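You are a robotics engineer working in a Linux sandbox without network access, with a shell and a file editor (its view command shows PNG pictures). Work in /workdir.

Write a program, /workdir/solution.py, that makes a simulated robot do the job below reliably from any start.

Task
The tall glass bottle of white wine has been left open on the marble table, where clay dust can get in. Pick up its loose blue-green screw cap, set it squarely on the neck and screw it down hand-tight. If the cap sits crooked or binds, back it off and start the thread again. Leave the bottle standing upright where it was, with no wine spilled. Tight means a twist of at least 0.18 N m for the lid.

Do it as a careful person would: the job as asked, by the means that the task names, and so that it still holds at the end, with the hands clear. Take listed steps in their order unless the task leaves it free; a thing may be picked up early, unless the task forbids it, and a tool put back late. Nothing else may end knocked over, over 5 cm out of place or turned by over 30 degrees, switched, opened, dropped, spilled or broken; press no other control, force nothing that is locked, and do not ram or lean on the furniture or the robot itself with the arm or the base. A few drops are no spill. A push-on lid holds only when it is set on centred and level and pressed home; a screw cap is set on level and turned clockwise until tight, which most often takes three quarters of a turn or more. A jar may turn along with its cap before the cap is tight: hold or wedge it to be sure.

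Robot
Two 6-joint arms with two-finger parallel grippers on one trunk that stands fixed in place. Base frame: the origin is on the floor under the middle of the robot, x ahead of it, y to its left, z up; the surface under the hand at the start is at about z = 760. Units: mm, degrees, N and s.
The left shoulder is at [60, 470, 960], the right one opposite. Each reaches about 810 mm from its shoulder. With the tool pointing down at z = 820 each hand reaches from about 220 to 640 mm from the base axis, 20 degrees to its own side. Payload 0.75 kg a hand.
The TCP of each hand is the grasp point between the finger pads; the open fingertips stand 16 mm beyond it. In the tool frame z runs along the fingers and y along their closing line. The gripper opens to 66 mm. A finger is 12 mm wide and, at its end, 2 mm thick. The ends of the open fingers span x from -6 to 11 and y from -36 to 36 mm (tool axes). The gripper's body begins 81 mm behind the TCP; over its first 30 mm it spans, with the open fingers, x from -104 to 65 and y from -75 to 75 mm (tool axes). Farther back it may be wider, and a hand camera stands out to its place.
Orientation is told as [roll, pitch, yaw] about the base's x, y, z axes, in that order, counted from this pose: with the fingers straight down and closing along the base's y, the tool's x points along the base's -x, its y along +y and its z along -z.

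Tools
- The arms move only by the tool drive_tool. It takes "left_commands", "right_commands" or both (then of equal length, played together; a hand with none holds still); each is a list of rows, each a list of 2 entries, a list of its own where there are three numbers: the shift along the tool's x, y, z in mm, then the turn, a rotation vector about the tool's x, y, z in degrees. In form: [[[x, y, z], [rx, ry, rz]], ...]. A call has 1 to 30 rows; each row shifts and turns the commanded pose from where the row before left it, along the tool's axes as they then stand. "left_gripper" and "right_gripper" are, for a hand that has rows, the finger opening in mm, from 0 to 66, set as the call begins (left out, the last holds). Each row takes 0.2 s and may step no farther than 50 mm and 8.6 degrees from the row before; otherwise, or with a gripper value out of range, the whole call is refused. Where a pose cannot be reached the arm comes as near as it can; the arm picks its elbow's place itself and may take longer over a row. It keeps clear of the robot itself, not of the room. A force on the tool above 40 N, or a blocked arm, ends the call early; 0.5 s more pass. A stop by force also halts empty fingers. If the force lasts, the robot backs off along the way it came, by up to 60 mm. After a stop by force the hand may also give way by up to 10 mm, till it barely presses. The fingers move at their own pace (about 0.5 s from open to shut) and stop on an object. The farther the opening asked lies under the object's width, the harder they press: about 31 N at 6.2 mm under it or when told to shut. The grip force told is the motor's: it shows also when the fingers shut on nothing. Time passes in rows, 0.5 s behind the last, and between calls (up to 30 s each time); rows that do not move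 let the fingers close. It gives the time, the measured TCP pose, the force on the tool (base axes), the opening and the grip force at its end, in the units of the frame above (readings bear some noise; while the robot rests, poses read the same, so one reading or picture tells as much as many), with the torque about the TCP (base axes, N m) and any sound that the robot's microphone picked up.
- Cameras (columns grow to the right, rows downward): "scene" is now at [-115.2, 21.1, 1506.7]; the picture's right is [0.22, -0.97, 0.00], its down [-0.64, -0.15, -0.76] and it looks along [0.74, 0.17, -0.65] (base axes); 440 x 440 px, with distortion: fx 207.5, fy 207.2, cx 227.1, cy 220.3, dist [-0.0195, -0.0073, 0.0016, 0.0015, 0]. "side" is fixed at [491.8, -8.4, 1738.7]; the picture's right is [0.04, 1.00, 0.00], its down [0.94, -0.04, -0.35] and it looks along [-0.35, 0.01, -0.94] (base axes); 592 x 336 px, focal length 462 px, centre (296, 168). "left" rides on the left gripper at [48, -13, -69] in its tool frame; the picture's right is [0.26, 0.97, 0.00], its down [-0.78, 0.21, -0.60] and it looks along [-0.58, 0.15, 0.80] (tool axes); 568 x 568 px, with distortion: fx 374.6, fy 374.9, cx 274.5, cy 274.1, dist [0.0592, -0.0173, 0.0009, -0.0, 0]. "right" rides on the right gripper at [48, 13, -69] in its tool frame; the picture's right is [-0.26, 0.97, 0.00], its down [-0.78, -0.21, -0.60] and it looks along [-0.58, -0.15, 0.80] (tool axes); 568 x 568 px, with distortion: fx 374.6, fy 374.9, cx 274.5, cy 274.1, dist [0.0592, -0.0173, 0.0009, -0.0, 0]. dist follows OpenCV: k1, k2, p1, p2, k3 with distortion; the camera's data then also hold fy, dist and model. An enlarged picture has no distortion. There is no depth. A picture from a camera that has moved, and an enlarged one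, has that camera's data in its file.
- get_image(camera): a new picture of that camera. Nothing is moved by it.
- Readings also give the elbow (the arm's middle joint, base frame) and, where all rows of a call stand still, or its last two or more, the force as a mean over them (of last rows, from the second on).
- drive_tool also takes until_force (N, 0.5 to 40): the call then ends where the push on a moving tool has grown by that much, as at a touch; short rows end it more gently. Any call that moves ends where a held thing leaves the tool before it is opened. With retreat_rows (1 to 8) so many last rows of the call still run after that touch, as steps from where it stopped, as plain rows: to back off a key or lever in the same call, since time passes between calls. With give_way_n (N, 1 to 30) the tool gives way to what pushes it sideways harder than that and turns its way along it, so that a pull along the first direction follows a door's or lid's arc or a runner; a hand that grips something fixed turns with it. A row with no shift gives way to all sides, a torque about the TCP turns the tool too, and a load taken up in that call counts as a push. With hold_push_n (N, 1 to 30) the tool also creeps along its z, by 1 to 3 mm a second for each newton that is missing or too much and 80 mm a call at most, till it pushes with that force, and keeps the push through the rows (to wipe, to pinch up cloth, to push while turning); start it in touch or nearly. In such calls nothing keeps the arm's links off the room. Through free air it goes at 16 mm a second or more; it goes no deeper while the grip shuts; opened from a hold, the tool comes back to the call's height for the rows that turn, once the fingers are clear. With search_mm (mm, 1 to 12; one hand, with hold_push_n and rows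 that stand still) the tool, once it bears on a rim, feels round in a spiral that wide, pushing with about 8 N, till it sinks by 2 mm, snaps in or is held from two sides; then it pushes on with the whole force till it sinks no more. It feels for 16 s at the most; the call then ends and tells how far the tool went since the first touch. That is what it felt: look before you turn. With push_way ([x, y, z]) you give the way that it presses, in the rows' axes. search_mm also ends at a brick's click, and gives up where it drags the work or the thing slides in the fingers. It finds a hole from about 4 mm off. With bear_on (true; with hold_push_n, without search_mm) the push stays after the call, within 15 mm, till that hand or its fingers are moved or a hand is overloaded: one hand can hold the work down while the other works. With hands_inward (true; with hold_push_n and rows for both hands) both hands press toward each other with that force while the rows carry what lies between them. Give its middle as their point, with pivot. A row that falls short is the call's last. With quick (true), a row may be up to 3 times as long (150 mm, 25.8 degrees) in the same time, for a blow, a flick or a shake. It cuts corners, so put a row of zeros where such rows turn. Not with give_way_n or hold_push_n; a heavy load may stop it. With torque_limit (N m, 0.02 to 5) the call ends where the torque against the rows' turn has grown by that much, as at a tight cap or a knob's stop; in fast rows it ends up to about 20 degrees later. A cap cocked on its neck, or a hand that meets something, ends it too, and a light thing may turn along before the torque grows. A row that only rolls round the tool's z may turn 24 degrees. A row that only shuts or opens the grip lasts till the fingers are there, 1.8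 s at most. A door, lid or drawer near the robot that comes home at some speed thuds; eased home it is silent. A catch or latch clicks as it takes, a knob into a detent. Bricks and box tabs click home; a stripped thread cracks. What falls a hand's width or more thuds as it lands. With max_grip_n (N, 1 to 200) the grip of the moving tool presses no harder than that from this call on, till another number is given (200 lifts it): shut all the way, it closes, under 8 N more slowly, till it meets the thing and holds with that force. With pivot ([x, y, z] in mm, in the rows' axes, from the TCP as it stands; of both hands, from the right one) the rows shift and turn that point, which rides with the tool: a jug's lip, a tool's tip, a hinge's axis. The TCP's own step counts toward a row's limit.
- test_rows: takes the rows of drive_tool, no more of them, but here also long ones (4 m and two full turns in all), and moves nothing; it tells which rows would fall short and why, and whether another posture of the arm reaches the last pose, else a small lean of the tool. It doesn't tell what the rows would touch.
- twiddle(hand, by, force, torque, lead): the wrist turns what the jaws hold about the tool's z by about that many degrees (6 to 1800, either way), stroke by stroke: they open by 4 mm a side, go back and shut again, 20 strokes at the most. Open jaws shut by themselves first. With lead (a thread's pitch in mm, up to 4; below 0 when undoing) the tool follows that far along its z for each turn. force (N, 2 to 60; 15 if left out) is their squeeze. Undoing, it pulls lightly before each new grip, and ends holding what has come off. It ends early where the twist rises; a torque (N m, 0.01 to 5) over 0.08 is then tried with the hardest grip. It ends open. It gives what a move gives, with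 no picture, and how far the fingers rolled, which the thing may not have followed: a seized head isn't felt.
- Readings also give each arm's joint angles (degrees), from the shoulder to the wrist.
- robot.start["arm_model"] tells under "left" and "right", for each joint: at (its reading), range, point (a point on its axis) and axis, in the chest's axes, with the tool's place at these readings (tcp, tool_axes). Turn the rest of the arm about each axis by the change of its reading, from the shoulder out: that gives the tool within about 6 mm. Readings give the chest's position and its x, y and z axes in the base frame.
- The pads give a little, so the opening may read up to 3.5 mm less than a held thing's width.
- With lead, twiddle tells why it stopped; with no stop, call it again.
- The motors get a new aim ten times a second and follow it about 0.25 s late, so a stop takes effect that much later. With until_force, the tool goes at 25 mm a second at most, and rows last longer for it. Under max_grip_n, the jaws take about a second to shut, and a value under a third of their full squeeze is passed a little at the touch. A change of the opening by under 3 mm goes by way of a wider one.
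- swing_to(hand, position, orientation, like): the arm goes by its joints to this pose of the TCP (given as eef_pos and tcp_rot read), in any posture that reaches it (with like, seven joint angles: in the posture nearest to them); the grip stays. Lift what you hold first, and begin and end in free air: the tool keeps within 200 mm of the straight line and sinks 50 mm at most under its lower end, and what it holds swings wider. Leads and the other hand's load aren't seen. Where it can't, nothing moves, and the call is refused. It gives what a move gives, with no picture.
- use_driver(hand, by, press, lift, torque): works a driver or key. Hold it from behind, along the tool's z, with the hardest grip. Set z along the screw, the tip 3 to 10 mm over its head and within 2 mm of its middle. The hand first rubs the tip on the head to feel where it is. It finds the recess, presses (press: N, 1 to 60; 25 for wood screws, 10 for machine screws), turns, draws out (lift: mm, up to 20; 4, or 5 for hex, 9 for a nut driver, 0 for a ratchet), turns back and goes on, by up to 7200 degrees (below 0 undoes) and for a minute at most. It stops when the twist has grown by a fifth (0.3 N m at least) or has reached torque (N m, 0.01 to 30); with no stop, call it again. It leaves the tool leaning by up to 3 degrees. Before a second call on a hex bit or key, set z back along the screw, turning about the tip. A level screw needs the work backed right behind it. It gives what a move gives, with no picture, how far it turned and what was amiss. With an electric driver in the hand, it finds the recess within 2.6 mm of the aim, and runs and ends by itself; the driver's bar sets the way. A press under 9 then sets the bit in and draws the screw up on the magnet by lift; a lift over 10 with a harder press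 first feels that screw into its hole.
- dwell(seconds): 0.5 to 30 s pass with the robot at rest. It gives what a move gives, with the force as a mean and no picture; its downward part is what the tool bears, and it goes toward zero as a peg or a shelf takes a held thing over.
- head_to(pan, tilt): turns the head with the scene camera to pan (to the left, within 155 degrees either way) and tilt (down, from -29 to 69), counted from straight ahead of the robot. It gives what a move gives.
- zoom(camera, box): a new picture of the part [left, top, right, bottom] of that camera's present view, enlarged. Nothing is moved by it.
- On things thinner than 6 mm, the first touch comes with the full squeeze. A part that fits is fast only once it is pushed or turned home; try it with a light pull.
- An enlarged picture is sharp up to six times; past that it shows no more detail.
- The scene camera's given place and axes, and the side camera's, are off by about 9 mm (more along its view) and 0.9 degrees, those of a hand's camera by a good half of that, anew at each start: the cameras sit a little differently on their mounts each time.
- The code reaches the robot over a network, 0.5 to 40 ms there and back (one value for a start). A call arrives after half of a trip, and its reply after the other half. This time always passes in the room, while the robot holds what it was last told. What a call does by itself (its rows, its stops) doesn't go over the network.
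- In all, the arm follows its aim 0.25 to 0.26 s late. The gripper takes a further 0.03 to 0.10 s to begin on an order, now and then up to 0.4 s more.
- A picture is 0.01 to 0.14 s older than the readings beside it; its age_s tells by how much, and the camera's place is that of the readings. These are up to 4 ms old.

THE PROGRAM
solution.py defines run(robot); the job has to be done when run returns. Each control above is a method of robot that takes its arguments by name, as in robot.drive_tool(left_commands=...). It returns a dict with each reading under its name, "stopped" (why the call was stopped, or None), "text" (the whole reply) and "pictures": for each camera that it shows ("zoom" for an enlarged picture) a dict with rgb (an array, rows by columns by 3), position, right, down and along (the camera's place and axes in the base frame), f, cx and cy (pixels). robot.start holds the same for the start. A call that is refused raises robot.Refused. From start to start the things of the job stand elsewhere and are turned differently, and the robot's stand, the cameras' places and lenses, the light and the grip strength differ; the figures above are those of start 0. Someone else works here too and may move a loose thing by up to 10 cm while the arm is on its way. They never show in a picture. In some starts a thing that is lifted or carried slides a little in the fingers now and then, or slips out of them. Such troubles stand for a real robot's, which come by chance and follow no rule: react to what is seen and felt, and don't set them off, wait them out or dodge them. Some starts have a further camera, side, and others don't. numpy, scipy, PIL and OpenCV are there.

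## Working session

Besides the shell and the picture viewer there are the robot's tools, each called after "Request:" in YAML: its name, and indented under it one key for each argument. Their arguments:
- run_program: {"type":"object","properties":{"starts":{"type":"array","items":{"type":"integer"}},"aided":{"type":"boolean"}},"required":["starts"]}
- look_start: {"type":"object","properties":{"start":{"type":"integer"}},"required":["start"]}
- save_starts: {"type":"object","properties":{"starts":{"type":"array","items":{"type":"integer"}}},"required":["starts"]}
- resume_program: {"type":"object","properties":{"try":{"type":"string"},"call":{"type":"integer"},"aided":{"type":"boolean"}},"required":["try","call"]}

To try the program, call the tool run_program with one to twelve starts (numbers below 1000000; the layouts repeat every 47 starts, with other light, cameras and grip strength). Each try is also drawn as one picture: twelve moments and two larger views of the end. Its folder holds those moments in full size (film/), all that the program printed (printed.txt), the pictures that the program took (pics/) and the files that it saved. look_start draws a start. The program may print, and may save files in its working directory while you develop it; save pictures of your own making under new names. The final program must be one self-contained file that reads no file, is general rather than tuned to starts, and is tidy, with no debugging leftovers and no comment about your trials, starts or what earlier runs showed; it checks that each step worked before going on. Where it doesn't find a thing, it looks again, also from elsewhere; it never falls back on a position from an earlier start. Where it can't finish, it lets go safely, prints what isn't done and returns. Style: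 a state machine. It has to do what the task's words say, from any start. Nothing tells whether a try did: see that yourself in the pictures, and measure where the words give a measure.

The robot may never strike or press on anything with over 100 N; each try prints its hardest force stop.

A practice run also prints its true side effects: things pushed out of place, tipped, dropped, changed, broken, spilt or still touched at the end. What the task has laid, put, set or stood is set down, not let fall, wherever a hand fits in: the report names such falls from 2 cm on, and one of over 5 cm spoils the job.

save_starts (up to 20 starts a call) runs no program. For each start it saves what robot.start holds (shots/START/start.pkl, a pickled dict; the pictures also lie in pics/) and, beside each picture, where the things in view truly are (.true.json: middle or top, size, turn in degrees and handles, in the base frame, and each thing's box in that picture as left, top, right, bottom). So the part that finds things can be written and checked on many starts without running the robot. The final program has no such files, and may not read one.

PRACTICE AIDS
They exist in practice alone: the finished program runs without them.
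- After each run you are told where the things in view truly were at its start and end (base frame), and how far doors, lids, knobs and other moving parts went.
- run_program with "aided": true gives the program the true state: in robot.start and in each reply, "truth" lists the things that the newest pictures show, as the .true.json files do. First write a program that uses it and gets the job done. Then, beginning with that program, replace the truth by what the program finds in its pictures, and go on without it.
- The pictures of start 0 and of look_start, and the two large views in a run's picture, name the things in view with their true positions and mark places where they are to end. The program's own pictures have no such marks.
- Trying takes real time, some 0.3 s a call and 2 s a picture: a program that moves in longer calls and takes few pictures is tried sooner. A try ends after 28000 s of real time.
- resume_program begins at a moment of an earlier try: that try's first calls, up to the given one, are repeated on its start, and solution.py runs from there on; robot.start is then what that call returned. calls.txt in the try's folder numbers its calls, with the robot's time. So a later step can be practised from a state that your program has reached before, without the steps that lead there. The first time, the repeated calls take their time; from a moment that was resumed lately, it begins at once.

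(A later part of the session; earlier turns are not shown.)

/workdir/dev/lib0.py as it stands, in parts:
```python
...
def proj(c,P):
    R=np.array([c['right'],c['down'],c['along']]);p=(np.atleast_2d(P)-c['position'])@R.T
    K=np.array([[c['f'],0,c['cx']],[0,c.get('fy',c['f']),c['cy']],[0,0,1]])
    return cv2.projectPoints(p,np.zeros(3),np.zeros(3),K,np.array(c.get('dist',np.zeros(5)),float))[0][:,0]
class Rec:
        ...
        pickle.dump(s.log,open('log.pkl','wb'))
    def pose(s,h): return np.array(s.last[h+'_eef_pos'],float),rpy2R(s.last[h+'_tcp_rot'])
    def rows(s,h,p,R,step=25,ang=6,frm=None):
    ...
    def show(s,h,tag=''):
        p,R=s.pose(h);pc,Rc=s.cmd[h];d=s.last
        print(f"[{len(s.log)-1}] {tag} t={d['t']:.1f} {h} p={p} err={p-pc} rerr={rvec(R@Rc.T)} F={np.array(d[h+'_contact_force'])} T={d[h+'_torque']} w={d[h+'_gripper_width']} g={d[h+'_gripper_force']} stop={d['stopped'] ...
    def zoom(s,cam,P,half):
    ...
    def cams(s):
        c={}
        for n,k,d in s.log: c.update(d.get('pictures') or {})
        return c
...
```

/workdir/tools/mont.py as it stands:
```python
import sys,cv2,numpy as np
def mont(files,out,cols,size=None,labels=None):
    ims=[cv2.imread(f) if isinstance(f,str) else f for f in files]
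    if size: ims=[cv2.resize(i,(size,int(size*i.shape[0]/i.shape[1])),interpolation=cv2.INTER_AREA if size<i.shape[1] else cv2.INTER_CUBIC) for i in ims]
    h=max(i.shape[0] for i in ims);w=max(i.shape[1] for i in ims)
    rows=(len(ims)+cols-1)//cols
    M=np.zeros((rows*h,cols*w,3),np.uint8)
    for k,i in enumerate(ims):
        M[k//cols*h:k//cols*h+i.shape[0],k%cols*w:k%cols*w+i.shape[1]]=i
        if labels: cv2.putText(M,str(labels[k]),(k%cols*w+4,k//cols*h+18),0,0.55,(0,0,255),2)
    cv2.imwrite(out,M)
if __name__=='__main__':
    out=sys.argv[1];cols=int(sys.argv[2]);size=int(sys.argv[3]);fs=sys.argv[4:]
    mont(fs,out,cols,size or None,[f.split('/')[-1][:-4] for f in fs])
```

Request:
run_program:
  starts: [0,8]
  aided: true

```text
start 0: the program ran to its end; ended at 35 s after 72 calls; force stops 0; side effects: none; picture: runs/005_start0/film.png
truly, at the start (base frame, mm): white wine bottle middle [389.0, 41.0, 908.0], turned 18.0 degrees; lid middle [370.0, -70.0, 772.0], turned -180.0 degrees; glaze jar lid middle [580.0, 70.0, 844.0], turned -90.0 degrees; stirring stick middle [579.0, -80.0, 853.0], turned -177.0 degrees; glaze brush middle [571.0, -70.0, 854.0], turned -174.0 degrees
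truly, at the end (base frame, mm): white wine bottle middle [389.0, 41.0, 908.0], turned 18.0 degrees; stirring stick middle [579.0, -80.0, 853.0], turned -177.0 degrees; lid middle [370.0, -70.0, 772.0], turned -180.0 degrees; brush beaker middle [600.0, -70.0, 808.0], turned -180.0 degrees; banding wheel top middle [610.0, -290.0, 817.0], turned to 0.0 degrees (shut 0.0, open 360.0); bisque tile middle [550.0, 220.0, 764.0], turned -176.0 degrees; small round sponge middle [560.0, 360.0, 774.0]; glaze jar lid middle [580.0, 70.0, 844.0], turned -90.0 degrees; round paintbrush middle [666.0, 332.0, 847.0], turned -148.0 degrees; small spray bottle middle [548.0, 519.0, 872.0], turned -80.0 degrees; banding wheel middle [610.0, -290.0, 781.0], turned 180.0 degrees; filbert paintbrush middle [681.0, 346.0, 858.0], turned -141.0 degrees; glaze jar middle [580.0, 70.0, 804.0], turned -90.0 degrees; mop paintbrush middle [700.0, 279.0, 829.0], turned -162.0 degrees; liner paintbrush middle [699.0, 339.0, 850.0], turned -132.0 degrees; flat paintbrush middle [691.0, 339.0, 830.0], turned -144.0 degrees
truly, parts that move: small spray bottle trigger turns from 0 (shut) to 20 (open) degrees: -0 at the start, -0 to -0 on the way, -0 at the end; banding wheel top turns from 0 (shut) to 360 (open) degrees: 0 at the start, 0 to 0 on the way, 0 at the end
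8 2.9 6.8] rerr=[ 0.6 -0.4  0.1] F=[3.2 1.9 7.8] T=[-0.3, 0.34, -0.08] w=65.9 g=0.0 stop=None
[40]  t=21.1 left p=[315.9 311.1 871.8] err=[-4.1  1.1 -8.2] rerr=[-0.2  1.  -0.1] F=[  1.   -0.7 -10.2] T=[-0.23, -0.24, 0.0] w=66.0 g=0.0 stop=None
[40]  t=21.1 right p=[ 336.9 -223.   871.4] err=[-3.1 -3.  -8.6] rerr=[-0.5  0.8  0.5] F=[-2.  -2.9 -8.3] T=[0.17, -0.3, 0.12] w=65.9 g=0.0 stop=None
[43]  t=22.7 left p=[307.3 330.8 944.6] err=[-2.7  0.8 -5.4] rerr=[ 0.   1.  -0.3] F=[ 1.3 -0.4 -9.5] T=[-0.23, -0.35, -0.01] w=66.0 g=0.1 stop=None
[43]  t=22.7 right p=[ 326.9 -240.1  939.6] err=[ -3.1  -0.1 -10.4] rerr=[-0.4  1.1  0.3] F=[-1.7 -0.5 -9.9] T=[0.32, -0.28, -0.01] w=65.9 g=0.1 stop=None
[46]  t=24.2 left p=[308.5 331.2 992.2] err=[-1.5  1.2 -7.8] rerr=[-0.1  1.  -0.3] F=[ 1.5 -2.3 -9.3] T=[-0.14, -0.38, -0.02] w=66.0 g=0.0 stop=None
[46]  t=24.2 right p=[ 328.3 -240.7  990.5] err=[-1.7 -0.7 -9.5] rerr=[-0.7  1.1  0.4] F=[ -1.3  -1.2 -10. ] T=[0.29, -0.26, 0.01] w=65.9 g=0.0 stop=None
[49]  t=26.4 left p=[ 306.2  332.6 1051.3] err=[-3.8  2.6  1.3] rerr=[-0.8 -0.4  0. ] F=[-10.7   5.1  -6.9] T=[-0.14, -0.45, 0.02] w=66.0 g=0.0 stop=None
[49]  t=26.4 right p=[ 326.3 -240.7 1051.4] err=[-3.7 -0.7  1.4] rerr=[ 0.6 -0.3 -0.4] F=[-13.5  -9.2  -9.2] T=[0.22, -0.41, -0.06] w=65.9 g=0.1 stop=None
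[52]  t=28.5 left p=[ 361.3  261.7 1076.5] err=[ 1.3  1.7 -3.5] rerr=[0.2 1.2 0.3] F=[13.1 -7.9  6.8] T=[0.3, 0.3, 0.03] w=66.0 g=0.1 stop=None
[52]  t=28.5 right p=[ 382.6 -171.1 1074.2] err=[ 2.6 -1.1 -5.8] rerr=[-0.6  1.  -0.4] F=[12.7 12.3  8. ] T=[-0.33, 0.24, -0.05] w=65.9 g=0.1 stop=None
[55]  t=30.2 left p=[ 381.8  241.7 1085.2] err=[ 1.8  1.7 -4.8] rerr=[ 0.3  1.1 -0.1] F=[13.  -6.5  6.1] T=[0.24, 0.32, -0.2] w=66.0 g=0.1 stop=None
[55]  t=30.2 right p=[ 400.3 -149.3 1084.2] err=[ 0.3  0.7 -5.8] rerr=[-0.5  1.   0.1] F=[13.4 10.5  6.6] T=[-0.31, 0.3, 0.1] w=65.9 g=0.0 stop=None
[58]  t=31.5 left p=[ 380.7  239.7 1086.1] err=[ 0.7 -0.3 -3.9] rerr=[-0.1  0.9 -0.5] F=[13.3 -3.9  2.3] T=[0.07, 0.18, -0.38] w=66.0 g=0.1 stop=None
[58]  t=31.5 right p=[ 400.2 -148.3 1083.9] err=[ 0.2  1.7 -6.1] rerr=[-0.4  0.7  0.6] F=[14.   8.   2.9] T=[-0.13, 0.21, 0.31] w=65.9 g=0.0 stop=None
[61]  t=33.1 left p=[ 380.   241.9 1065.7] err=[0.  1.9 5.7] rerr=[-0.1 -0.3 -0.1] F=[ 0.3 -0.6  6.7] T=[0.37, 0.17, 0.24] w=66.0 g=0.1 stop=None
[61]  t=33.1 right p=[ 399.2 -151.1 1066.9] err=[-0.8 -1.1  6.9] rerr=[ 0.7 -0.6  0.3] F=[3.  1.4 7.1] T=[-0.29, 0.25, -0.04] w=65.9 g=0.1 stop=None

start 8: the program ran to its end; ended at 35 s after 72 calls; force stops 0; side effects: none; picture: runs/005_start8/film.png
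truly, at the start (base frame, mm): white wine bottle middle [393.0, 91.0, 908.0], turned -106.0 degrees; lid middle [370.0, -120.0, 772.0], turned -180.0 degrees; stirring stick middle [579.0, -130.0, 853.0], turned -177.0 degrees; glaze brush middle [571.0, -120.0, 854.0], turned -174.0 degrees
truly, at the end (base frame, mm): white wine bottle middle [393.0, 91.0, 908.0], turned -106.0 degrees; stirring stick middle [579.0, -130.0, 853.0], turned -177.0 degrees; lid middle [370.0, -120.0, 772.0], turned -180.0 degrees; glaze brush middle [571.0, -120.0, 854.0], turned -174.0 degrees; small spray bottle middle [548.0, 469.0, 872.0], turned -80.0 degrees; brush beaker middle [600.0, -120.0, 808.0], turned -180.0 degrees; glaze jar lid middle [580.0, 20.0, 844.0], turned -90.0 degrees; small round sponge middle [560.0, 310.0, 774.0]; round paintbrush middle [666.0, 282.0, 847.0], turned -148.0 degrees; banding wheel top middle [610.0, -340.0, 817.0], turned to 0.0 degrees (shut 0.0, open 360.0); bisque tile middle [550.0, 170.0, 764.0], turned -176.0 degrees; filbert paintbrush middle [681.0, 296.0, 858.0], turned -141.0 degrees; glaze jar middle [580.0, 20.0, 804.0], turned -90.0 degrees; liner paintbrush middle [699.0, 289.0, 850.0], turned -132.0 degrees; flat paintbrush middle [691.0, 289.0, 830.0], turned -144.0 degrees; banding wheel middle [610.0, -340.0, 781.0], turned 180.0 degrees
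truly, parts that move: small spray bottle trigger turns from 0 (shut) to 20 (open) degrees: -0 at the start, -0 to -0 on the way, -0 at the end; banding wheel top turns from 0 (shut) to 360 (open) degrees: 0 at the start, 0 to 0 on the way, 0 at the end
5 7.4] rerr=[ 1.  -0.1 -0.2] F=[3.8 1.7 6.8] T=[-0.18, 0.23, -0.05] w=66.0 g=0.0 stop=None
[40]  t=20.7 left p=[316.  310.4 873.4] err=[-4.   0.4 -6.6] rerr=[-0.1  1.   0.2] F=[ -1.1   2.5 -10.8] T=[-0.29, -0.23, 0.02] w=65.8 g=0.1 stop=None
[40]  t=20.7 right p=[ 335.7 -222.1  871.8] err=[-4.3 -2.1 -8.2] rerr=[-0.5  1.   0.7] F=[-1.9 -0.6 -8.1] T=[0.08, -0.17, 0.13] w=66.0 g=0.1 stop=None
[43]  t=22.0 left p=[306.9 331.2 943.7] err=[-3.1  1.2 -6.3] rerr=[ 0.   0.9 -0.5] F=[ -1.   -0.6 -10. ] T=[-0.06, -0.39, -0.09] w=65.8 g=0.1 stop=None
[43]  t=22.0 right p=[ 326.7 -241.4  939.7] err=[ -3.3  -1.4 -10.3] rerr=[-0.4  0.9  0.8] F=[-0.9  1.1 -7.1] T=[0.08, -0.24, 0.06] w=66.0 g=0.1 stop=None
[46]  t=23.6 left p=[307.8 330.7 991.5] err=[-2.2  0.7 -8.5] rerr=[-0.   1.2 -0. ] F=[  0.1   0.8 -11.1] T=[-0.31, -0.31, -0.01] w=65.8 g=0.1 stop=None
[46]  t=23.6 right p=[ 328.3 -241.3  990.6] err=[-1.7 -1.3 -9.4] rerr=[-0.4  1.   0.5] F=[-0.6  0.2 -9. ] T=[0.09, -0.33, 0.02] w=66.0 g=0.0 stop=None
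[49]  t=25.5 left p=[ 307.   331.8 1050.9] err=[-3.   1.8  0.9] rerr=[-0.7 -0.3  0.2] F=[-11.6   6.3  -7.8] T=[-0.09, -0.42, 0.04] w=65.8 g=0.1 stop=None
[49]  t=25.5 right p=[ 325.6 -242.3 1050.2] err=[-4.4 -2.3  0.2] rerr=[ 0.5 -0.4 -0.4] F=[-11.5  -8.4  -7.8] T=[0.07, -0.27, -0.03] w=66.0 g=0.1 stop=None
[52]  t=27.7 left p=[ 361.8  263.7 1074.5] err=[ 1.8  3.7 -5.5] rerr=[0.2 1.3 0.5] F=[11.1 -6.7  6.7] T=[0.3, 0.34, -0.06] w=65.8 g=0.1 stop=None
[52]  t=27.7 right p=[ 382.4 -170.  1071.2] err=[ 2.4  0.  -8.8] rerr=[-0.6  1.1 -0.8] F=[13.3 10.5  7.1] T=[-0.22, 0.23, -0.06] w=66.0 g=0.1 stop=None
[55]  t=29.4 left p=[ 381.8  240.9 1085.6] err=[ 1.8  0.9 -4.4] rerr=[0.2 1.1 0.1] F=[12.1 -6.5  7.5] T=[0.32, 0.37, -0.2] w=65.8 g=0.0 stop=None
[55]  t=29.4 right p=[ 401.  -150.6 1083.3] err=[ 1.  -0.6 -6.7] rerr=[-0.5  0.8 -0.2] F=[11.8  9.9  5.3] T=[-0.24, 0.19, 0.06] w=66.0 g=0.1 stop=None
[58]  t=30.8 left p=[ 381.2  239.9 1086.3] err=[ 1.2 -0.1 -3.7] rerr=[-0.2  0.7 -0.6] F=[13.4 -4.7  3.9] T=[0.11, 0.22, -0.41] w=65.8 g=0.0 stop=None
[58]  t=30.8 right p=[ 401.2 -148.1 1083.4] err=[ 1.2  1.9 -6.6] rerr=[-0.4  1.   0.4] F=[12.4  8.7  2.8] T=[-0.13, 0.16, 0.29] w=66.0 g=0.0 stop=None
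[61]  t=32.5 left p=[ 380.8  241.8 1065.5] err=[0.8 1.8 5.5] rerr=[-0.1 -0.4 -0.1] F=[ 0.9 -0.3  7. ] T=[0.37, 0.22, 0.22] w=65.8 g=0.1 stop=None
[61]  t=32.5 right p=[ 399.8 -151.6 1067.3] err=[-0.2 -1.6  7.3] rerr=[ 0.4 -0.6  0.2] F=[2.3 0.4 7.8] T=[-0.22, 0.12, 0.0] w=66.0 g=0.1 stop=None
```

```bash
cd /workdir; python3 tools/mont.py out/a.png 7 270 $(ls runs/005_start0/pics/*_right.png | tail -21)
```

```text
(no output)
```

View /workdir/out/a.png

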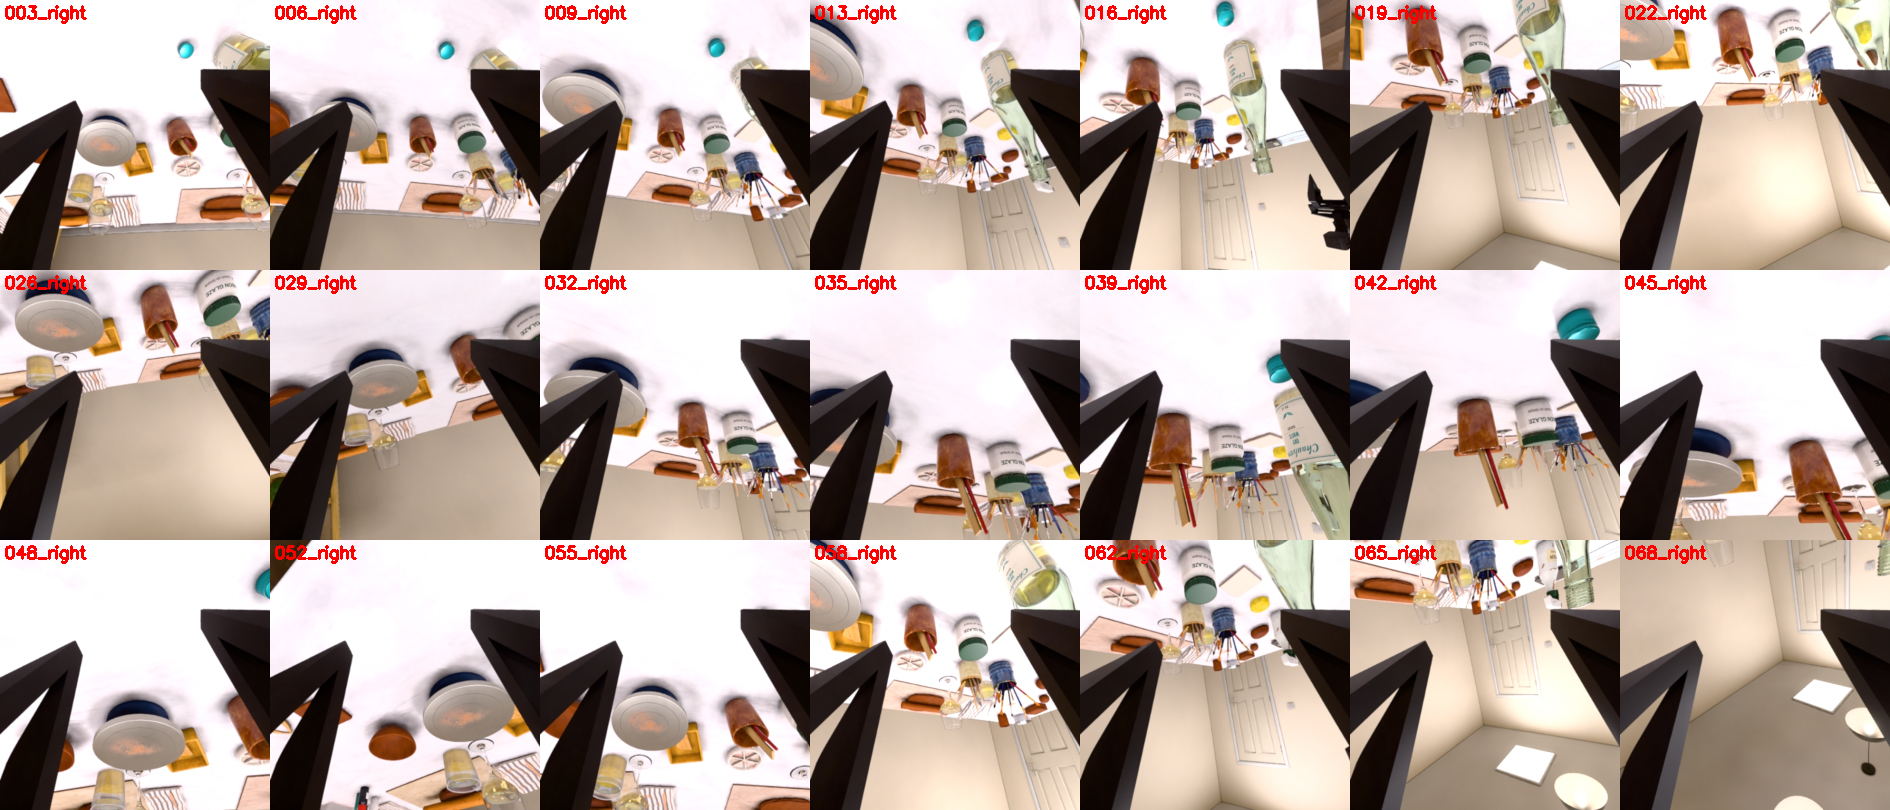

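```bash
cd /workdir; cat > tools/ba.py <<'E'
import pickle,sys,numpy as np,cv2,itertools
from scipy.spatial.transform import Rotation as Ro
from scipy.optimize import least_squares
import scipy.sparse as sp
np.set_printoptions(precision=2,suppress=True,linewidth=170)
def load(run,shift):
    L=pickle.load(open(f'runs/{run}/log.pkl','rb'));last={};out=[]
    for k,(n,a,d) in enumerate(L):
        last.update(d)
        for cn,c in (d.get('pictures') or {}).items():
            if cn in('left','right') or (cn=='zoom' and a['camera']=='scene') or cn=='scene':
                c=dict(c);c['position']=c['position']+shift
                out.append(dict(run=run,k=k,cam=cn,c=c,shift=shift,model=L[0][2]['arm_model'].get(cn),q=last.get(cn+'_joint angles'),p=last.get(cn+'_eef_pos'),rpy=last.get(cn+'_tcp_rot'),F=last.get(cn+'_contact_force'),T=last.get(cn+'_torque')))
    return out
def feats(v):
    c=v['c'];im=c['rgb'];g=cv2.cvtColor(im,cv2.COLOR_RGB2GRAY)
    m=(cv2.dilate((cv2.blur(im.max(2),(5,5))<62).astype(np.uint8),np.ones((3,3))) ==0).astype(np.uint8)
    dark=cv2.morphologyEx((im.max(2)<75).astype(np.uint8),cv2.MORPH_OPEN,np.ones((11,11)))
    m=(cv2.dilate(dark,np.ones((25,25)))==0).astype(np.uint8)
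    s=cv2.SIFT_create(1500,contrastThreshold=0.015,enable_precise_upscale=True);kp,de=s.detectAndCompute(g,m)
    if len(kp)==0: v['x']=np.zeros((0,2));v['d']=np.zeros((0,128),np.float32);return
    ok=[i for i,k in enumerate(kp) if k.size<14]
    u=np.array([kp[i].pt for i in ok])+0.5;de=de[ok];de=np.sqrt(de/de.sum(1,keepdims=True))
    K=np.array([[c['f'],0,c['cx']],[0,c.get('fy',c['f']),c['cy']],[0,0,1]])
    v['x']=cv2.undistortPoints(u[:,None],K,np.array(c.get('dist',np.zeros(5)),float))[:,0];v['d']=de.astype(np.float32)
def Rc(c):
    u,_,vt=np.linalg.svd(np.array([c['right'],c['down'],c['along']]).T);return u@vt
def run(V):
    for v in V: feats(v);v['R']=Rc(v['c']);v['P']=v['c']['position'].copy()
    bf=cv2.BFMatcher();M={}
    for i,j in itertools.combinations(range(len(V)),2):
        a,b=V[i],V[j]
        if a['R'][:,2]@b['R'][:,2]<0.6 or len(a['x'])<10 or len(b['x'])<10: continue
        m=[(x.queryIdx,x.trainIdx) for x,y in bf.knnMatch(a['d'],b['d'],k=2) if x.distance<0.75*y.distance]
        if len(m)<15: continue
        m=np.array(m);E,mk=cv2.findEssentialMat(a['x'][m[:,0]],b['x'][m[:,1]],np.eye(3),cv2.USAC_ACCURATE,0.999,1.0/375)
        if E is None or mk.sum()<14: continue
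        M[i,j]=m[mk[:,0]>0]
    par={}
    def find(x):
        while par.setdefault(x,x)!=x: par[x]=par[par[x]];x=par[x]
        return x
    for (i,j),m in M.items():
        for a,b in m: par[find((i,a))]=find((j,b))
    T={}
    for x in list(par): T.setdefault(find(x),[]).append(x)
    T=[t for t in T.values() if len(t)>=3 and len({i for i,_ in t})==len(t)]
    print('tracks',len(T))
    ci=np.array([i for t in T for i,_ in t]);pi=np.array([k for k,t in enumerate(T) for _ in t]);ob=np.array([V[i]['x'][a] for t in T for i,a in t])
    R=np.array([v['R'] for v in V]);P=np.array([v['P'] for v in V]);R_0=R.copy();P_0=P.copy()
    f=np.array([min(v['c']['f'],600) for v in V])
    hand=np.array([v['cam'] in('left','right') for v in V])
    def tri():
        d=np.einsum('nij,nj->ni',R[ci],np.c_[ob,np.ones(len(ob))]);d/=np.linalg.norm(d,axis=1)[:,None]
        A=np.eye(3)-d[:,:,None]*d[:,None,:];AA=np.zeros((len(T),3,3));bb=np.zeros((len(T),3))
        np.add.at(AA,pi,A+1e-4*np.eye(3));np.add.at(bb,pi,np.einsum('nij,nj->ni',A,P[ci])+1e-4*(P[ci]+800*d))
        return np.linalg.solve(AA,bb[:,:,None])[:,:,0]
    X=tri();nc=len(V)
    sr=np.where(hand,np.radians(8),np.radians(1));spos=np.where(hand,20,8)
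    def skew(v):
        S=np.zeros(v.shape[:-1]+(3,3));S[...,0,1]=-v[...,2];S[...,0,2]=v[...,1];S[...,1,0]=v[...,2];S[...,1,2]=-v[...,0];S[...,2,0]=-v[...,1];S[...,2,1]=v[...,0];return S
    for it,sc in enumerate([40]*4+[20]*4+[10]*4+[5]*5+[2]*8+[1]*15):
        if it in(4,8,12): X=tri()
        D=X[pi]-P[ci];pc=np.einsum('nji,nj->ni',R[ci],D);z=np.maximum(pc[:,2],30)
        r=(pc[:,:2]/z[:,None]-ob)*f[ci,None];e=np.linalg.norm(r,axis=1);w=np.sqrt(1/(1+(e/sc)**2))*(pc[:,2]>30)/max(sc/2,0.6)
        Jp=np.zeros((len(z),2,3));Jp[:,0,0]=Jp[:,1,1]=1/z;Jp[:,:,2]=-pc[:,:2]/z[:,None]**2;Jp*=(f[ci]*w)[:,None,None]
        JX=Jp@R[ci].transpose(0,2,1);Jc=np.concatenate([JX@skew(D),-JX],2)
        n=len(z);rows=np.arange(2*n).reshape(n,2,1)
        A=sp.coo_matrix((Jc.ravel(),(np.repeat(rows,6,2).ravel(),np.broadcast_to(ci[:,None,None]*6+np.arange(6),(n,2,6)).ravel())),shape=(2*n,6*nc)).tocsr()
        B=sp.coo_matrix((JX.ravel(),(np.repeat(rows,3,2).ravel(),np.broadcast_to(pi[:,None,None]*3+np.arange(3),(n,2,3)).ravel())),shape=(2*n,3*len(X))).tocsr()
        rr=(r*w[:,None]).ravel()
        pw=np.c_[np.repeat(1/sr[:,None],3,1),np.repeat(1/spos[:,None],3,1)].ravel()**2
        pe=np.c_[Ro.from_matrix(R@R_0.transpose(0,2,1)).as_rotvec(),P-P_0].ravel()
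        Vb=np.zeros((len(X),3,3));np.add.at(Vb,pi,JX.transpose(0,2,1)@JX);Vb+=np.eye(3)*(1e-6+1e-4*np.trace(Vb,axis1=1,axis2=2)[:,None,None]*(it<20))
        Vi=sp.bsr_matrix((np.linalg.inv(Vb),np.arange(len(X)),np.arange(len(X)+1))).tocsr()
        W=A.T@B;S=(A.T@A-W@Vi@W.T).toarray()+np.diag(pw);g=A.T@rr+pw*pe-W@(Vi@(B.T@rr))
        dc=-np.linalg.solve(S,g);dX=-(Vi@(B.T@rr+W.T@dc)).reshape(-1,3);dc=dc.reshape(-1,6)
        R=Ro.from_rotvec(dc[:,:3]).as_matrix()@R;P=P+dc[:,3:];X=X+dX
    print('median',np.median(e),'inl',(e<2).mean())
    for i,v in enumerate(V):
        v['Rt']=R[i];v['Pt']=P[i];v['n']=int(((ci==i)&(e<1.5)).sum());v['H']=S[6*i:6*i+6,6*i:6*i+6]
    return X
if __name__=='__main__':
    V=load('005_start0',np.zeros(3))+load('005_start8',np.array([0,50.,0]))
    X=run(V)
    for v in V:
        Rt=Ro.from_euler('xyz',v['rpy'],degrees=True).as_matrix()@np.diag([-1,1,-1.]) if v['rpy'] else np.eye(3)
        v['dR']=Ro.from_matrix(v['Rt']@v['R'].T).as_rotvec(degrees=True)
        del v['d']
    for v in sorted(V,key=lambda v:(v['run'],v['cam'],v['k'])):
        if v['run'].endswith('0') or v['cam']=='left': print(v['run'][-1],v['cam'],v['k'],v['n'],v['dR'],v['Pt']-v['P'],np.round(v['q']) if v['q'] else '')
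    pickle.dump((V,X),open('out/ba.pkl','wb'))
E
time python3 tools/ba.py
```

```text
tracks 2903
median 0.3244568197033523 inl 0.9244253992987924
0 left 0 67 [0.73 2.36 2.04] [ 9.    5.33 -3.16] [ 60.  26.   0.  32.  -0. 123.  60.]
0 left 2 98 [-0.03  2.91  2.52] [ 3.61 -0.17 -1.  ] [ 39. -11.   0.  85.   0. 106.  29.]
0 left 5 103 [-0.28  3.08  2.66] [ 1.86  0.12 -0.7 ] [ 40. -15.   0.  93.  -1.  98.  15.]
0 left 8 153 [-0.66  3.43  2.57] [ 1.19 -0.98 -1.06] [ 33. -19.   0. 103.   2.  87.  -7.]
0 left 11 213 [-1.1   3.77  2.04] [-0.27 -1.41 -1.81] [ 23. -23.   0. 112.  11.  75. -33.]
0 left 14 232 [-1.44  3.97  1.36] [-1.67 -2.85 -1.31] [ 14. -25.   0. 120.  26.  70. -62.]
0 left 17 281 [-2.21  4.02  0.53] [ 0.22 -4.53 -0.61] [ 16. -34.   0. 132.  36.  50. -54.]
0 left 20 198 [-1.98  3.96  1.71] [ 2.82 -2.15 -2.48] [ 32. -38.   0. 134.   4.  39.  -4.]
0 left 23 150 [-1.58  3.02  3.21] [ 6.04  0.56 -3.12] [ 47. -34.   0. 130. -25.  51.  42.]
0 left 26 86 [-1.63  3.2   2.82] [ 4.19 -1.32 -2.63] [ 28. -32.   0. 134.  -4.  52.  24.]
0 left 29 122 [-1.6   3.25  2.92] [-0.48 -2.59 -4.98] [ 16. -22.   0. 134.   6.  52. -32.]
0 left 32 97 [-1.08  3.17  3.19] [-0.32 -2.81 -5.31] [ 21.  -9.   0. 133.   6.  47. -28.]
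0 left 35 50 [-1.57  3.46  2.62] [-0.55 -5.5  -6.7 ] [ 22.  -1.   0. 136.  26.  31. -58.]
0 left 38 39 [-2.93  3.45  2.11] [ 2.96 -7.89 -6.23] [ 30.   0.   0. 144.  49.   8. -58.]
0 left 41 66 [-0.58  2.82  3.63] [ 2.6  -2.2  -5.85] [ 33.  -4.   0. 134.  -2.  41.  14.]
0 left 44 100 [-0.4   2.66  3.36] [ 3.68 -1.86 -4.68] [ 29.  -9.   0. 123.   1.  67.  28.]
0 left 47 31 [-0.64  2.74  3.04] [ 5.95  0.79 -3.06] [ 29. -12.   0. 116.   1.  77.  53.]
0 left 50 82 [-0.48  3.    2.69] [ 3.14  1.62 -0.14] [ 27.  -9.   0. 102.   3.  96.  12.]
0 left 53 227 [-0.94  3.77  2.37] [ 1.94 -0.76 -2.08] [ 32. -11.   0. 101.   5.  72. -13.]
0 left 56 334 [-1.54  4.22  1.01] [ 0.71 -2.9  -1.33] [ 24. -14.   0. 108.  27.  55. -45.]
0 left 59 251 [-2.64  3.71 -0.52] [ 1.19 -5.6   1.55] [ 19. -19.   0. 124.  60.  42. -77.]
0 left 62 89 [-4.65  0.8  -0.47] [ 13.27 -10.32   3.35] [  26.  -21.    0.  144.  139.   29. -146.]
0 right 0 93 [ 0.99 -1.16  0.39] [-3.38  0.39 -1.93] [ 60.  23.   0.  38.   0. 120.  60.]
0 right 3 117 [ 0.54 -1.59  0.29] [-3.88  2.57  0.2 ] [ 49.   4.   0.  69.   0. 108.  39.]
0 right 6 124 [ 0.56 -1.85  0.27] [-3.47  3.97  0.83] [49. -0.  0. 78. -2. 98. 24.]
0 right 9 232 [ 0.39 -2.13  0.09] [-2.86  5.34  1.63] [44. -5.  0. 90. -0. 86.  4.]
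0 right 12 236 [ 0.3  -2.74 -0.16] [-2.58  6.04  1.3 ] [ 38. -12.   0. 101.   6.  72. -18.]
0 right 15 184 [ 0.12 -2.95 -0.86] [-2.55  5.27  2.7 ] [ 32. -15.   0. 111.  21.  61. -45.]
0 right 18 225 [ 0.05 -2.74 -1.08] [-2.64  3.18  4.11] [ 36. -22.   0. 123.  23.  37. -32.]
0 right 21 179 [ 0.49 -1.97  0.23] [-5.49  3.92  5.04] [ 49. -22.   0. 124. -16.  36.  24.]
0 right 24 141 [ 0.4  -1.18  0.79] [-7.19  3.81  4.42] [ 57. -17.   0. 117. -32.  52.  56.]
0 right 27 79 [ 0.17 -1.72  0.47] [-5.84  2.18  2.59] [ 44. -17.   0. 122. -12.  52.  45.]
0 right 30 114 [ 0.   -2.67  0.22] [-2.99  3.97  2.02] [ 33. -10.   0. 124.  -0.  51. -11.]
0 right 33 93 [ 0.08 -2.64  0.26] [-1.99  4.02  0.56] [ 35.   1.   0. 121.   3.  48. -12.]
0 right 36 75 [-0.08 -2.94 -0.24] [-2.21  4.43  1.97] [ 36.   8.   0. 123.  16.  31. -37.]
0 right 39 61 [ 0.42 -2.06  0.21] [-3.45  4.58  3.14] [ 42.  10.   0. 129.  -5.  10.   7.]
0 right 42 47 [ 0.37 -2.    0.65] [-3.08  3.59 -0.12] [ 44.   8.   0. 119.  -5.  45.  27.]
0 right 45 69 [ 0.17 -1.71  0.57] [-4.32  1.73 -0.23] [ 40.   4.   0. 109.   0.  68.  40.]
0 right 48 44 [ 0.5  -1.3   0.53] [-7.06  0.28  2.04] [ 40.   1.   0. 102.   0.  78.  65.]
0 right 51 89 [ 0.27 -1.99  0.37] [-2.92  2.52 -2.24] [38.  4.  0. 87.  4. 97. 24.]
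0 right 54 277 [ 0.41 -2.38  0.01] [-2.17  4.17  2.21] [42.  3.  0. 86.  1. 72. -2.]
0 right 57 248 [ 0.23 -2.74 -1.01] [-2.34  4.08  3.08] [ 37.  -2.   0.  96.  19.  51. -30.]
0 right 60 189 [-0.53 -2.4  -2.12] [-2.65  0.7   2.98] [ 34.  -8.   0. 113.  53.  29. -64.]
0 right 63 22 [-2.59  0.74 -0.76] [ -2.07 -13.96  16.8 ] [  42.   -8.    0.  131.  171.   25. -173.]
0 scene 0 12 [-0.35  0.1   0.69] [-1.66 -3.17 -0.8 ] 
0 scene 66 11 [-0.42  0.08  0.51] [-3.15  1.88 -1.92] 
0 zoom 67 188 [-0.35  0.14  0.4 ] [-1.23  1.6  -3.19] 
0 zoom 68 151 [-0.28  0.14  0.38] [-0.9   1.45 -3.53] 
0 zoom 69 118 [-0.23  0.11  0.35] [-0.49  1.4  -4.25] 
0 zoom 70 47 [-0.13  0.07  0.26] [-0.12  1.13 -4.63] 
0 zoom 71 170 [-0.39  0.12  0.43] [-1.77  1.6  -3.09] 
8 left 0 90 [-3.96  3.34 -1.58] [-1.91  2.88  9.67] [ 60.  15.   0.  49.   0. 116.  60.]
8 left 2 110 [-4.9   2.12 -0.94] [-5.18  0.5   9.2 ] [ 39. -11.   0.  85.   0. 107.  29.]
8 left 5 152 [-4.82  2.24 -0.48] [-6.57  0.64  8.73] [ 40. -16.   0.  93.  -1.  98.  15.]
8 left 8 217 [-4.97  1.66 -0.06] [-6.64  0.82  7.13] [ 33. -19.   0. 103.   2.  87.  -7.]
8 left 11 332 [-4.92  0.72  0.54] [-6.01  1.45  6.71] [ 24. -24.   0. 112.  11.  75. -32.]
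8 left 14 322 [-4.69 -0.37  1.41] [-4.49  3.21  7.34] [ 14. -25.   0. 120.  26.  70. -62.]
8 left 17 336 [-4.32 -0.17  1.94] [-4.46  4.56  7.89] [ 17. -34.   0. 132.  36.  50. -54.]
8 left 20 242 [-4.29  1.17  1.1 ] [-9.19  2.84  6.52] [ 33. -38.   0. 134.   3.  39.  -4.]
8 left 23 191 [-3.93  2.62  0.34] [-12.08   1.41   4.11] [ 47. -34.   0. 130. -26.  51.  42.]
8 left 26 130 [-4.76  0.8   1.23] [-7.79  1.02  5.91] [ 28. -30.   0. 133.  -4.  52.  25.]
8 left 29 160 [-4.5 -0.1  2.3] [-6.83  0.61  2.6 ] [ 17. -21.   0. 134.   5.  52. -31.]
8 left 32 105 [-4.2   0.03  3.05] [-6.15  0.88  1.4 ] [ 21.  -9.   0. 133.   6.  47. -28.]
8 left 35 58 [-3.16 -0.25  4.02] [-5.63  5.04  2.3 ] [ 22.  -2.   0. 136.  24.  32. -57.]
8 left 38 62 [-1.88 -0.06  4.7 ] [-3.5   7.41  2.03] [ 30.  -0.   0. 144.  45.   8. -54.]
8 left 41 73 [-4.2   0.98  3.26] [-5.75  0.1   4.11] [ 33.  -4.   0. 134.  -3.  41.  15.]
8 left 44 112 [-5.08  0.83  2.24] [-4.26 -0.31  4.59] [ 29.  -9.   0. 123.   0.  67.  28.]
8 left 47 49 [-5.47  0.97  1.51] [-2.75  1.71  7.36] [ 29. -12.   0. 116.   1.  77.  54.]
8 left 50 106 [-5.54  1.17  0.87] [-4.05  1.    6.19] [ 27.  -8.   0. 102.   3.  96.  12.]
8 left 53 323 [-4.82  1.43  0.57] [-5.67  2.06  7.16] [ 32. -11.   0. 101.   5.  71. -13.]
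8 left 56 414 [-4.56  0.41  1.56] [-4.18  5.12  8.46] [ 24. -14.   0. 108.  27.  55. -45.]
8 left 59 289 [-3.85  0.06  3.11] [-1.42 10.27  8.91] [ 18. -19.   0. 123.  61.  42. -77.]
8 left 62 114 [-1.96  1.72  4.35] [-0.38 15.68 -2.12] [  26.  -20.    0.  144.  139.   29. -146.]
real	0m41.539s
user	0m50.330s
sys	0m3.336s
```

```bash
cd /workdir; cat > tools/fiterr.py <<'E'
import pickle,numpy as np
from scipy.spatial.transform import Rotation as Ro
from scipy.optimize import least_squares
np.set_printoptions(precision=2,suppress=True,linewidth=190)
V,X=pickle.load(open('out/ba.pkl','rb'))
def rot(v): return Ro.from_rotvec(v,degrees=True).as_matrix()
J=[0,1,3,4,5,6]
def fk(m,q):
    R=np.eye(3);t=np.zeros(3);ax=[];pt=[]
    for j in J:
        a=np.array(m['axis'][j]);p=np.array(m['point'][j])+[0,0,960]
        ax.append(R@a);pt.append(R@p+t)
        Rj=rot(a*(q[j]-m['at'][j]));t=t+R@(p-Rj@p);R=R@Rj
    return R@(np.array(m['tcp'])+[0,0,960])+t,R@np.array(m['tool_axes']).T,np.array(ax),np.array(pt)
H=[v for v in V if v['cam'] in('left','right') and v['n']>40]
G=sorted({(v['run'],v['cam']) for v in H})
for v in H:
    p,R,ax,pt=fk(v['model'],v['q']);v['ax']=ax;v['pt']=pt+v['shift'];v['Rtool']=R;v['tcp']=p+v['shift'];v['g']=G.index((v['run'],v['cam']))
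    v['fkerr']=p-v['p']
    g=np.array([0,0,-9.81]);ms=[(1,0.8,(pt[1]+pt[2])/2),(2,0.7,(pt[2]+pt[4])/2),(4,0.3,pt[4]+R[:,2]*40),(5,0.5,p-R[:,2]*100-R[:,0]*15)]
    v['tg']=np.array([sum(ax[j]@np.cross((c-pt[j])/1000,m*g) for k,m,c in ms if k>=j) for j in range(6)])
    v['tf']=np.array([ax[j]@(np.cross((p-pt[j])/1000,v['F'])+v['T']) for j in range(6)])
print('fk err',np.abs([v['fkerr'] for v in H]).max(0))
def fit(use,show=True):
    names={'off':6,'cr':3,'ct':3,'tt':3,'sag':6,'gain':6,'fr':6,'sgn':6}
    per=[n for n in use];idx={};n=7
    for g in range(len(G)):
        for u in per: idx[g,u]=slice(n,n+names[u]);n+=names[u]
    def res(x,raw=False):
        out=[];Rg=rot(x[:3])
        for v in H:
            get=lambda u: x[idx[v['g'],u]] if u in use else np.zeros(names[u])
            dq=get('off')+get('sag')*v['tg']+get('gain')*np.array(v['q'])[J]/100+get('fr')*np.tanh(v['tf']*20)+get('sgn')*np.tanh(v['tg']*20)
            w=dq@v['ax'];dp=np.radians(dq)@np.cross(v['ax'],v['P']-v['pt'])
            R=rot(w)@rot(v['Rtool']@get('cr'))@v['R'];P=v['P']+dp+v['Rtool']@get('ct')+get('tt')
            Pt=(1+x[6]/100)*Rg@(v['Pt']-[400,0,900])+[400,0,900]+x[3:6];Rt=Rg@v['Rt']
            out.append(np.r_[Ro.from_matrix(Rt@R.T).as_rotvec(degrees=True),Pt-P])
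        out=np.array(out)
        if raw: return out
        return np.r_[(out/[.1,.1,.1,.7,.7,.7]).ravel(),x[7:]/5,x[:7]/5]
    s=least_squares(res,np.zeros(n),loss='soft_l1',max_nfev=12);o=res(s.x,True)
    print(use,'rms',np.sqrt((o**2).mean(0)),'med',np.median(abs(o),0),'glob',s.x[:7])
    if show:
        for g in range(len(G)): print('  ',G[g],{u:s.x[idx[g,u]] for u in use})
    return o
fit(['off']);fit(['off','cr','ct']);fit(['off','cr','ct','sag']);fit(['off','cr','ct','sag','fr']);fit(['off','cr','ct','sag','sgn']);fit(['off','cr','ct','sag','gain'])
E
time python3 tools/fiterr.py | sed 's/array//g'
```

```text
fk err [0.59 0.51 0.71]
['off'] rms [0.22 0.32 0.33 2.04 3.37 3.11] med [0.11 0.17 0.12 0.87 1.63 1.37] glob [ 0.2  -0.48  0.39  2.77 -0.16  2.79  0.04]
   ('005_start0', 'left') {'off': ([-0.56,  1.1 , -1.18,  1.45,  2.11,  2.51])}
   ('005_start0', 'right') {'off': ([ 0.59, -0.86,  0.29, -1.18, -1.69,  0.07])}
   ('005_start8', 'left') {'off': ([-1.65, -2.3 ,  1.55,  4.66, -1.05, -0.89])}
   ('005_start8', 'right') {'off': ([-0.47,  1.8 , -1.76, -0.57,  0.45, -3.82])}
['off', 'cr', 'ct'] rms [0.12 0.14 0.09 1.82 2.61 2.23] med [0.06 0.08 0.05 0.81 1.31 1.26] glob [ 0.13 -0.02  0.11  0.18 -0.34  0.49 -0.3 ]
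   ('005_start0', 'left') {'off': ([-0.45,  1.38, -1.09,  1.35,  2.16,  1.34]), 'cr': ([ 0.55, -0.08, -1.1 ]), 'ct': ([-0.9 , -0.05,  1.19])}
   ('005_start0', 'right') {'off': ([ 0.66, -1.01,  0.8 , -0.29, -2.29,  0.24]), 'cr': ([ 1.11,  0.37, -0.15]), 'ct': ([0.07, 0.45, 0.39])}
   ('005_start8', 'left') {'off': ([-1.66, -1.71,  1.29,  4.75, -1.28, -0.49]), 'cr': ([0.33, 0.4 , 0.63]), 'ct': ([ 0.49, -0.34, -1.62])}
   ('005_start8', 'right') {'off': ([-0.4 ,  1.49, -1.14, -0.58,  0.46, -2.06]), 'cr': ([-0.23,  0.11, -1.37]), 'ct': ([-1.12, -1.12,  0.95])}
['off', 'cr', 'ct', 'sag'] rms [0.73 0.65 0.74 3.17 4.06 3.11] med [0.33 0.19 0.18 2.31 2.13 1.82] glob [ 0.36 -0.2  -0.22  0.   -0.16  0.09 -0.06]
   ('005_start0', 'left') {'off': ([-0.51,  0.4 , -0.1 ,  1.05,  1.09,  1.01]), 'cr': ([ 0.71,  0.34, -1.  ]), 'ct': ([-0.16,  0.03,  0.  ]), 'sag': ([-0.  ,  0.26, -0.11, -0.17,  0.09,  0.  ])}
   ('005_start0', 'right') {'off': ([ 0.64, -0.11,  0.04, -0.34, -1.14,  0.31]), 'cr': ([ 0.79, -0.55,  0.15]), 'ct': ([0.1 , 0.21, 0.16]), 'sag': ([-0.  , -0.18,  0.11,  0.05, -0.19, -0.  ])}
   ('005_start8', 'left') {'off': ([-0.56, -0.4 ,  0.1 ,  1.96, -0.13,  0.35]), 'cr': ([ 0.85,  0.17, -0.39]), 'ct': ([ 0.09,  0.02, -0.17]), 'sag': ([ 0.  , -0.34, -0.04, -0.08,  0.07, -0.  ])}
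   ('005_start8', 'right') {'off': ([ 0.02,  0.34, -0.1 , -0.68, -0.18, -1.38]), 'cr': ([-0.11,  0.19, -1.25]), 'ct': ([-0.13, -0.19,  0.15]), 'sag': ([-0.  ,  0.17, -0.11,  0.02,  0.01, -0.  ])}
['off', 'cr', 'ct', 'sag', 'fr'] rms [0.2  0.16 0.12 2.14 2.83 2.16] med [0.1  0.08 0.06 0.96 1.68 1.14] glob [ 0.19  0.02  0.08  0.03 -0.25  0.37 -0.5 ]
   ('005_start0', 'left') {'off': ([-0.39,  1.57, -0.45,  1.37,  1.96,  1.3 ]), 'cr': ([ 0.46,  0.11, -1.14]), 'ct': ([-0.6 , -0.04,  0.52]), 'sag': ([-0.  , -0.04, -0.17, -0.33, -0.1 ,  0.  ]), 'fr': ([-0.11, -0.03, -0.01,  0.01,  0.02,  0.16])}
   ('005_start0', 'right') {'off': ([ 0.66, -0.84,  0.38, -0.14, -2.21,  0.18]), 'cr': ([ 1.16,  0.19, -0.1 ]), 'ct': ([0.11, 0.34, 0.24]), 'sag': ([-0.  ,  0.01,  0.11,  0.22, -0.37, -0.  ]), 'fr': ([-0.06, -0.07,  0.06, -0.07, -0.03,  0.08])}
   ('005_start8', 'left') {'off': ([-1.39, -1.91,  0.6 ,  4.69, -1.25, -0.42]), 'cr': ([0.41, 0.58, 0.42]), 'ct': ([ 0.37, -0.11, -0.85]), 'sag': ([ 0.  ,  0.11,  0.13, -0.08,  0.09,  0.  ]), 'fr': ([ 0.03, -0.08,  0.06,  0.22,  0.01, -0.1 ])}
   ('005_start8', 'right') {'off': ([-0.49,  1.25, -0.42, -0.57,  0.08, -1.95]), 'cr': ([-0.32,  0.18, -1.51]), 'ct': ([-0.53, -0.66,  0.56]), 'sag': ([-0.  ,  0.03, -0.12, -0.19,  0.15,  0.  ]), 'fr': ([-0.02, -0.2 ,  0.26,  0.  , -0.1 ,  0.02])}
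['off', 'cr', 'ct', 'sag', 'sgn'] rms [0.75 0.67 0.74 3.17 4.2  2.86] med [0.22 0.2  0.18 2.41 1.84 1.77] glob [ 0.44 -0.19 -0.27  0.01 -0.13  0.07 -0.07]
   ('005_start0', 'left') {'off': ([-0.5 ,  0.3 , -0.11,  0.94,  0.91,  0.98]), 'cr': ([ 0.68,  0.45, -0.97]), 'ct': ([-0.13,  0.03,  0.01]), 'sag': ([ 0.  ,  0.22, -0.17, -0.1 ,  0.05,  0.  ]), 'sgn': ([-0.  ,  0.3 , -0.11, -0.35,  0.46,  0.02])}
   ('005_start0', 'right') {'off': ([ 0.54, -0.08,  0.06, -0.37, -0.92,  0.28]), 'cr': ([ 0.83, -0.5 ,  0.13]), 'ct': ([0.09, 0.19, 0.14]), 'sag': ([-0.  , -0.17,  0.14,  0.03, -0.14, -0.  ]), 'sgn': ([ 0.  , -0.08,  0.06,  0.19, -0.66, -0.  ])}
   ('005_start8', 'left') {'off': ([-0.54, -0.33,  0.08,  1.8 , -0.12,  0.36]), 'cr': ([ 0.79,  0.17, -0.41]), 'ct': ([ 0.08,  0.02, -0.16]), 'sag': ([ 0.  , -0.25, -0.09, -0.07,  0.06,  0.  ]), 'sgn': ([ 0.  , -0.33,  0.08, -0.21,  0.08,  0.  ])}
   ('005_start8', 'right') {'off': ([ 0.07,  0.27, -0.08, -0.67, -0.16, -1.33]), 'cr': ([-0.14,  0.12, -1.2 ]), 'ct': ([-0.11, -0.18,  0.13]), 'sag': ([ 0.  ,  0.15, -0.11, -0.  ,  0.01, -0.  ]), 'sgn': ([-0.  ,  0.27, -0.08,  0.07, -0.07, -0.01])}
['off', 'cr', 'ct', 'sag', 'gain'] rms [0.96 0.78 0.78 3.57 4.24 3.21] med [0.26 0.29 0.22 2.8  2.14 1.81] glob [ 0.39 -0.26 -0.38 -0.01 -0.11  0.05 -0.03]
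   ('005_start0', 'left') {'off': ([-0.48,  0.3 , -0.06,  0.95,  0.75,  0.88]), 'cr': ([ 0.7 ,  0.27, -0.87]), 'ct': ([-0.11,  0.02,  0.  ]), 'sag': ([ 0.  ,  0.35, -0.11, -0.12,  0.05,  0.  ]), 'gain': ([-0.23, -0.11, -0.07,  0.15,  0.47, -0.08])}
   ('005_start0', 'right') {'off': ([ 0.41, -0.07,  0.03, -0.29, -0.8 ,  0.29]), 'cr': ([ 0.61, -0.43,  0.18]), 'ct': ([0.07, 0.15, 0.12]), 'sag': ([-0.  , -0.16,  0.08,  0.03, -0.14,  0.  ]), 'gain': ([ 0.2 ,  0.02,  0.04, -0.05, -0.53, -0.01])}
   ('005_start8', 'left') {'off': ([-0.45, -0.28,  0.04,  1.45, -0.01,  0.34]), 'cr': ([ 0.67,  0.17, -0.37]), 'ct': ([ 0.06,  0.02, -0.13]), 'sag': ([ 0.  , -0.31, -0.12, -0.06,  0.07,  0.  ]), 'gain': ([-0.04,  0.12,  0.13,  0.14,  0.04, -0.23])}
   ('005_start8', 'right') {'off': ([ 0.14,  0.24, -0.07, -0.72, -0.17, -1.21]), 'cr': ([-0.01,  0.15, -1.11]), 'ct': ([-0.09, -0.14,  0.11]), 'sag': ([ 0.  ,  0.18, -0.1 ,  0.02,  0.01, -0.  ]), 'gain': ([ 0.01, -0.11,  0.02, -0.02, -0.17, -0.05])}
real	0m50.544s
user	0m56.621s
sys	0m0.169s
```

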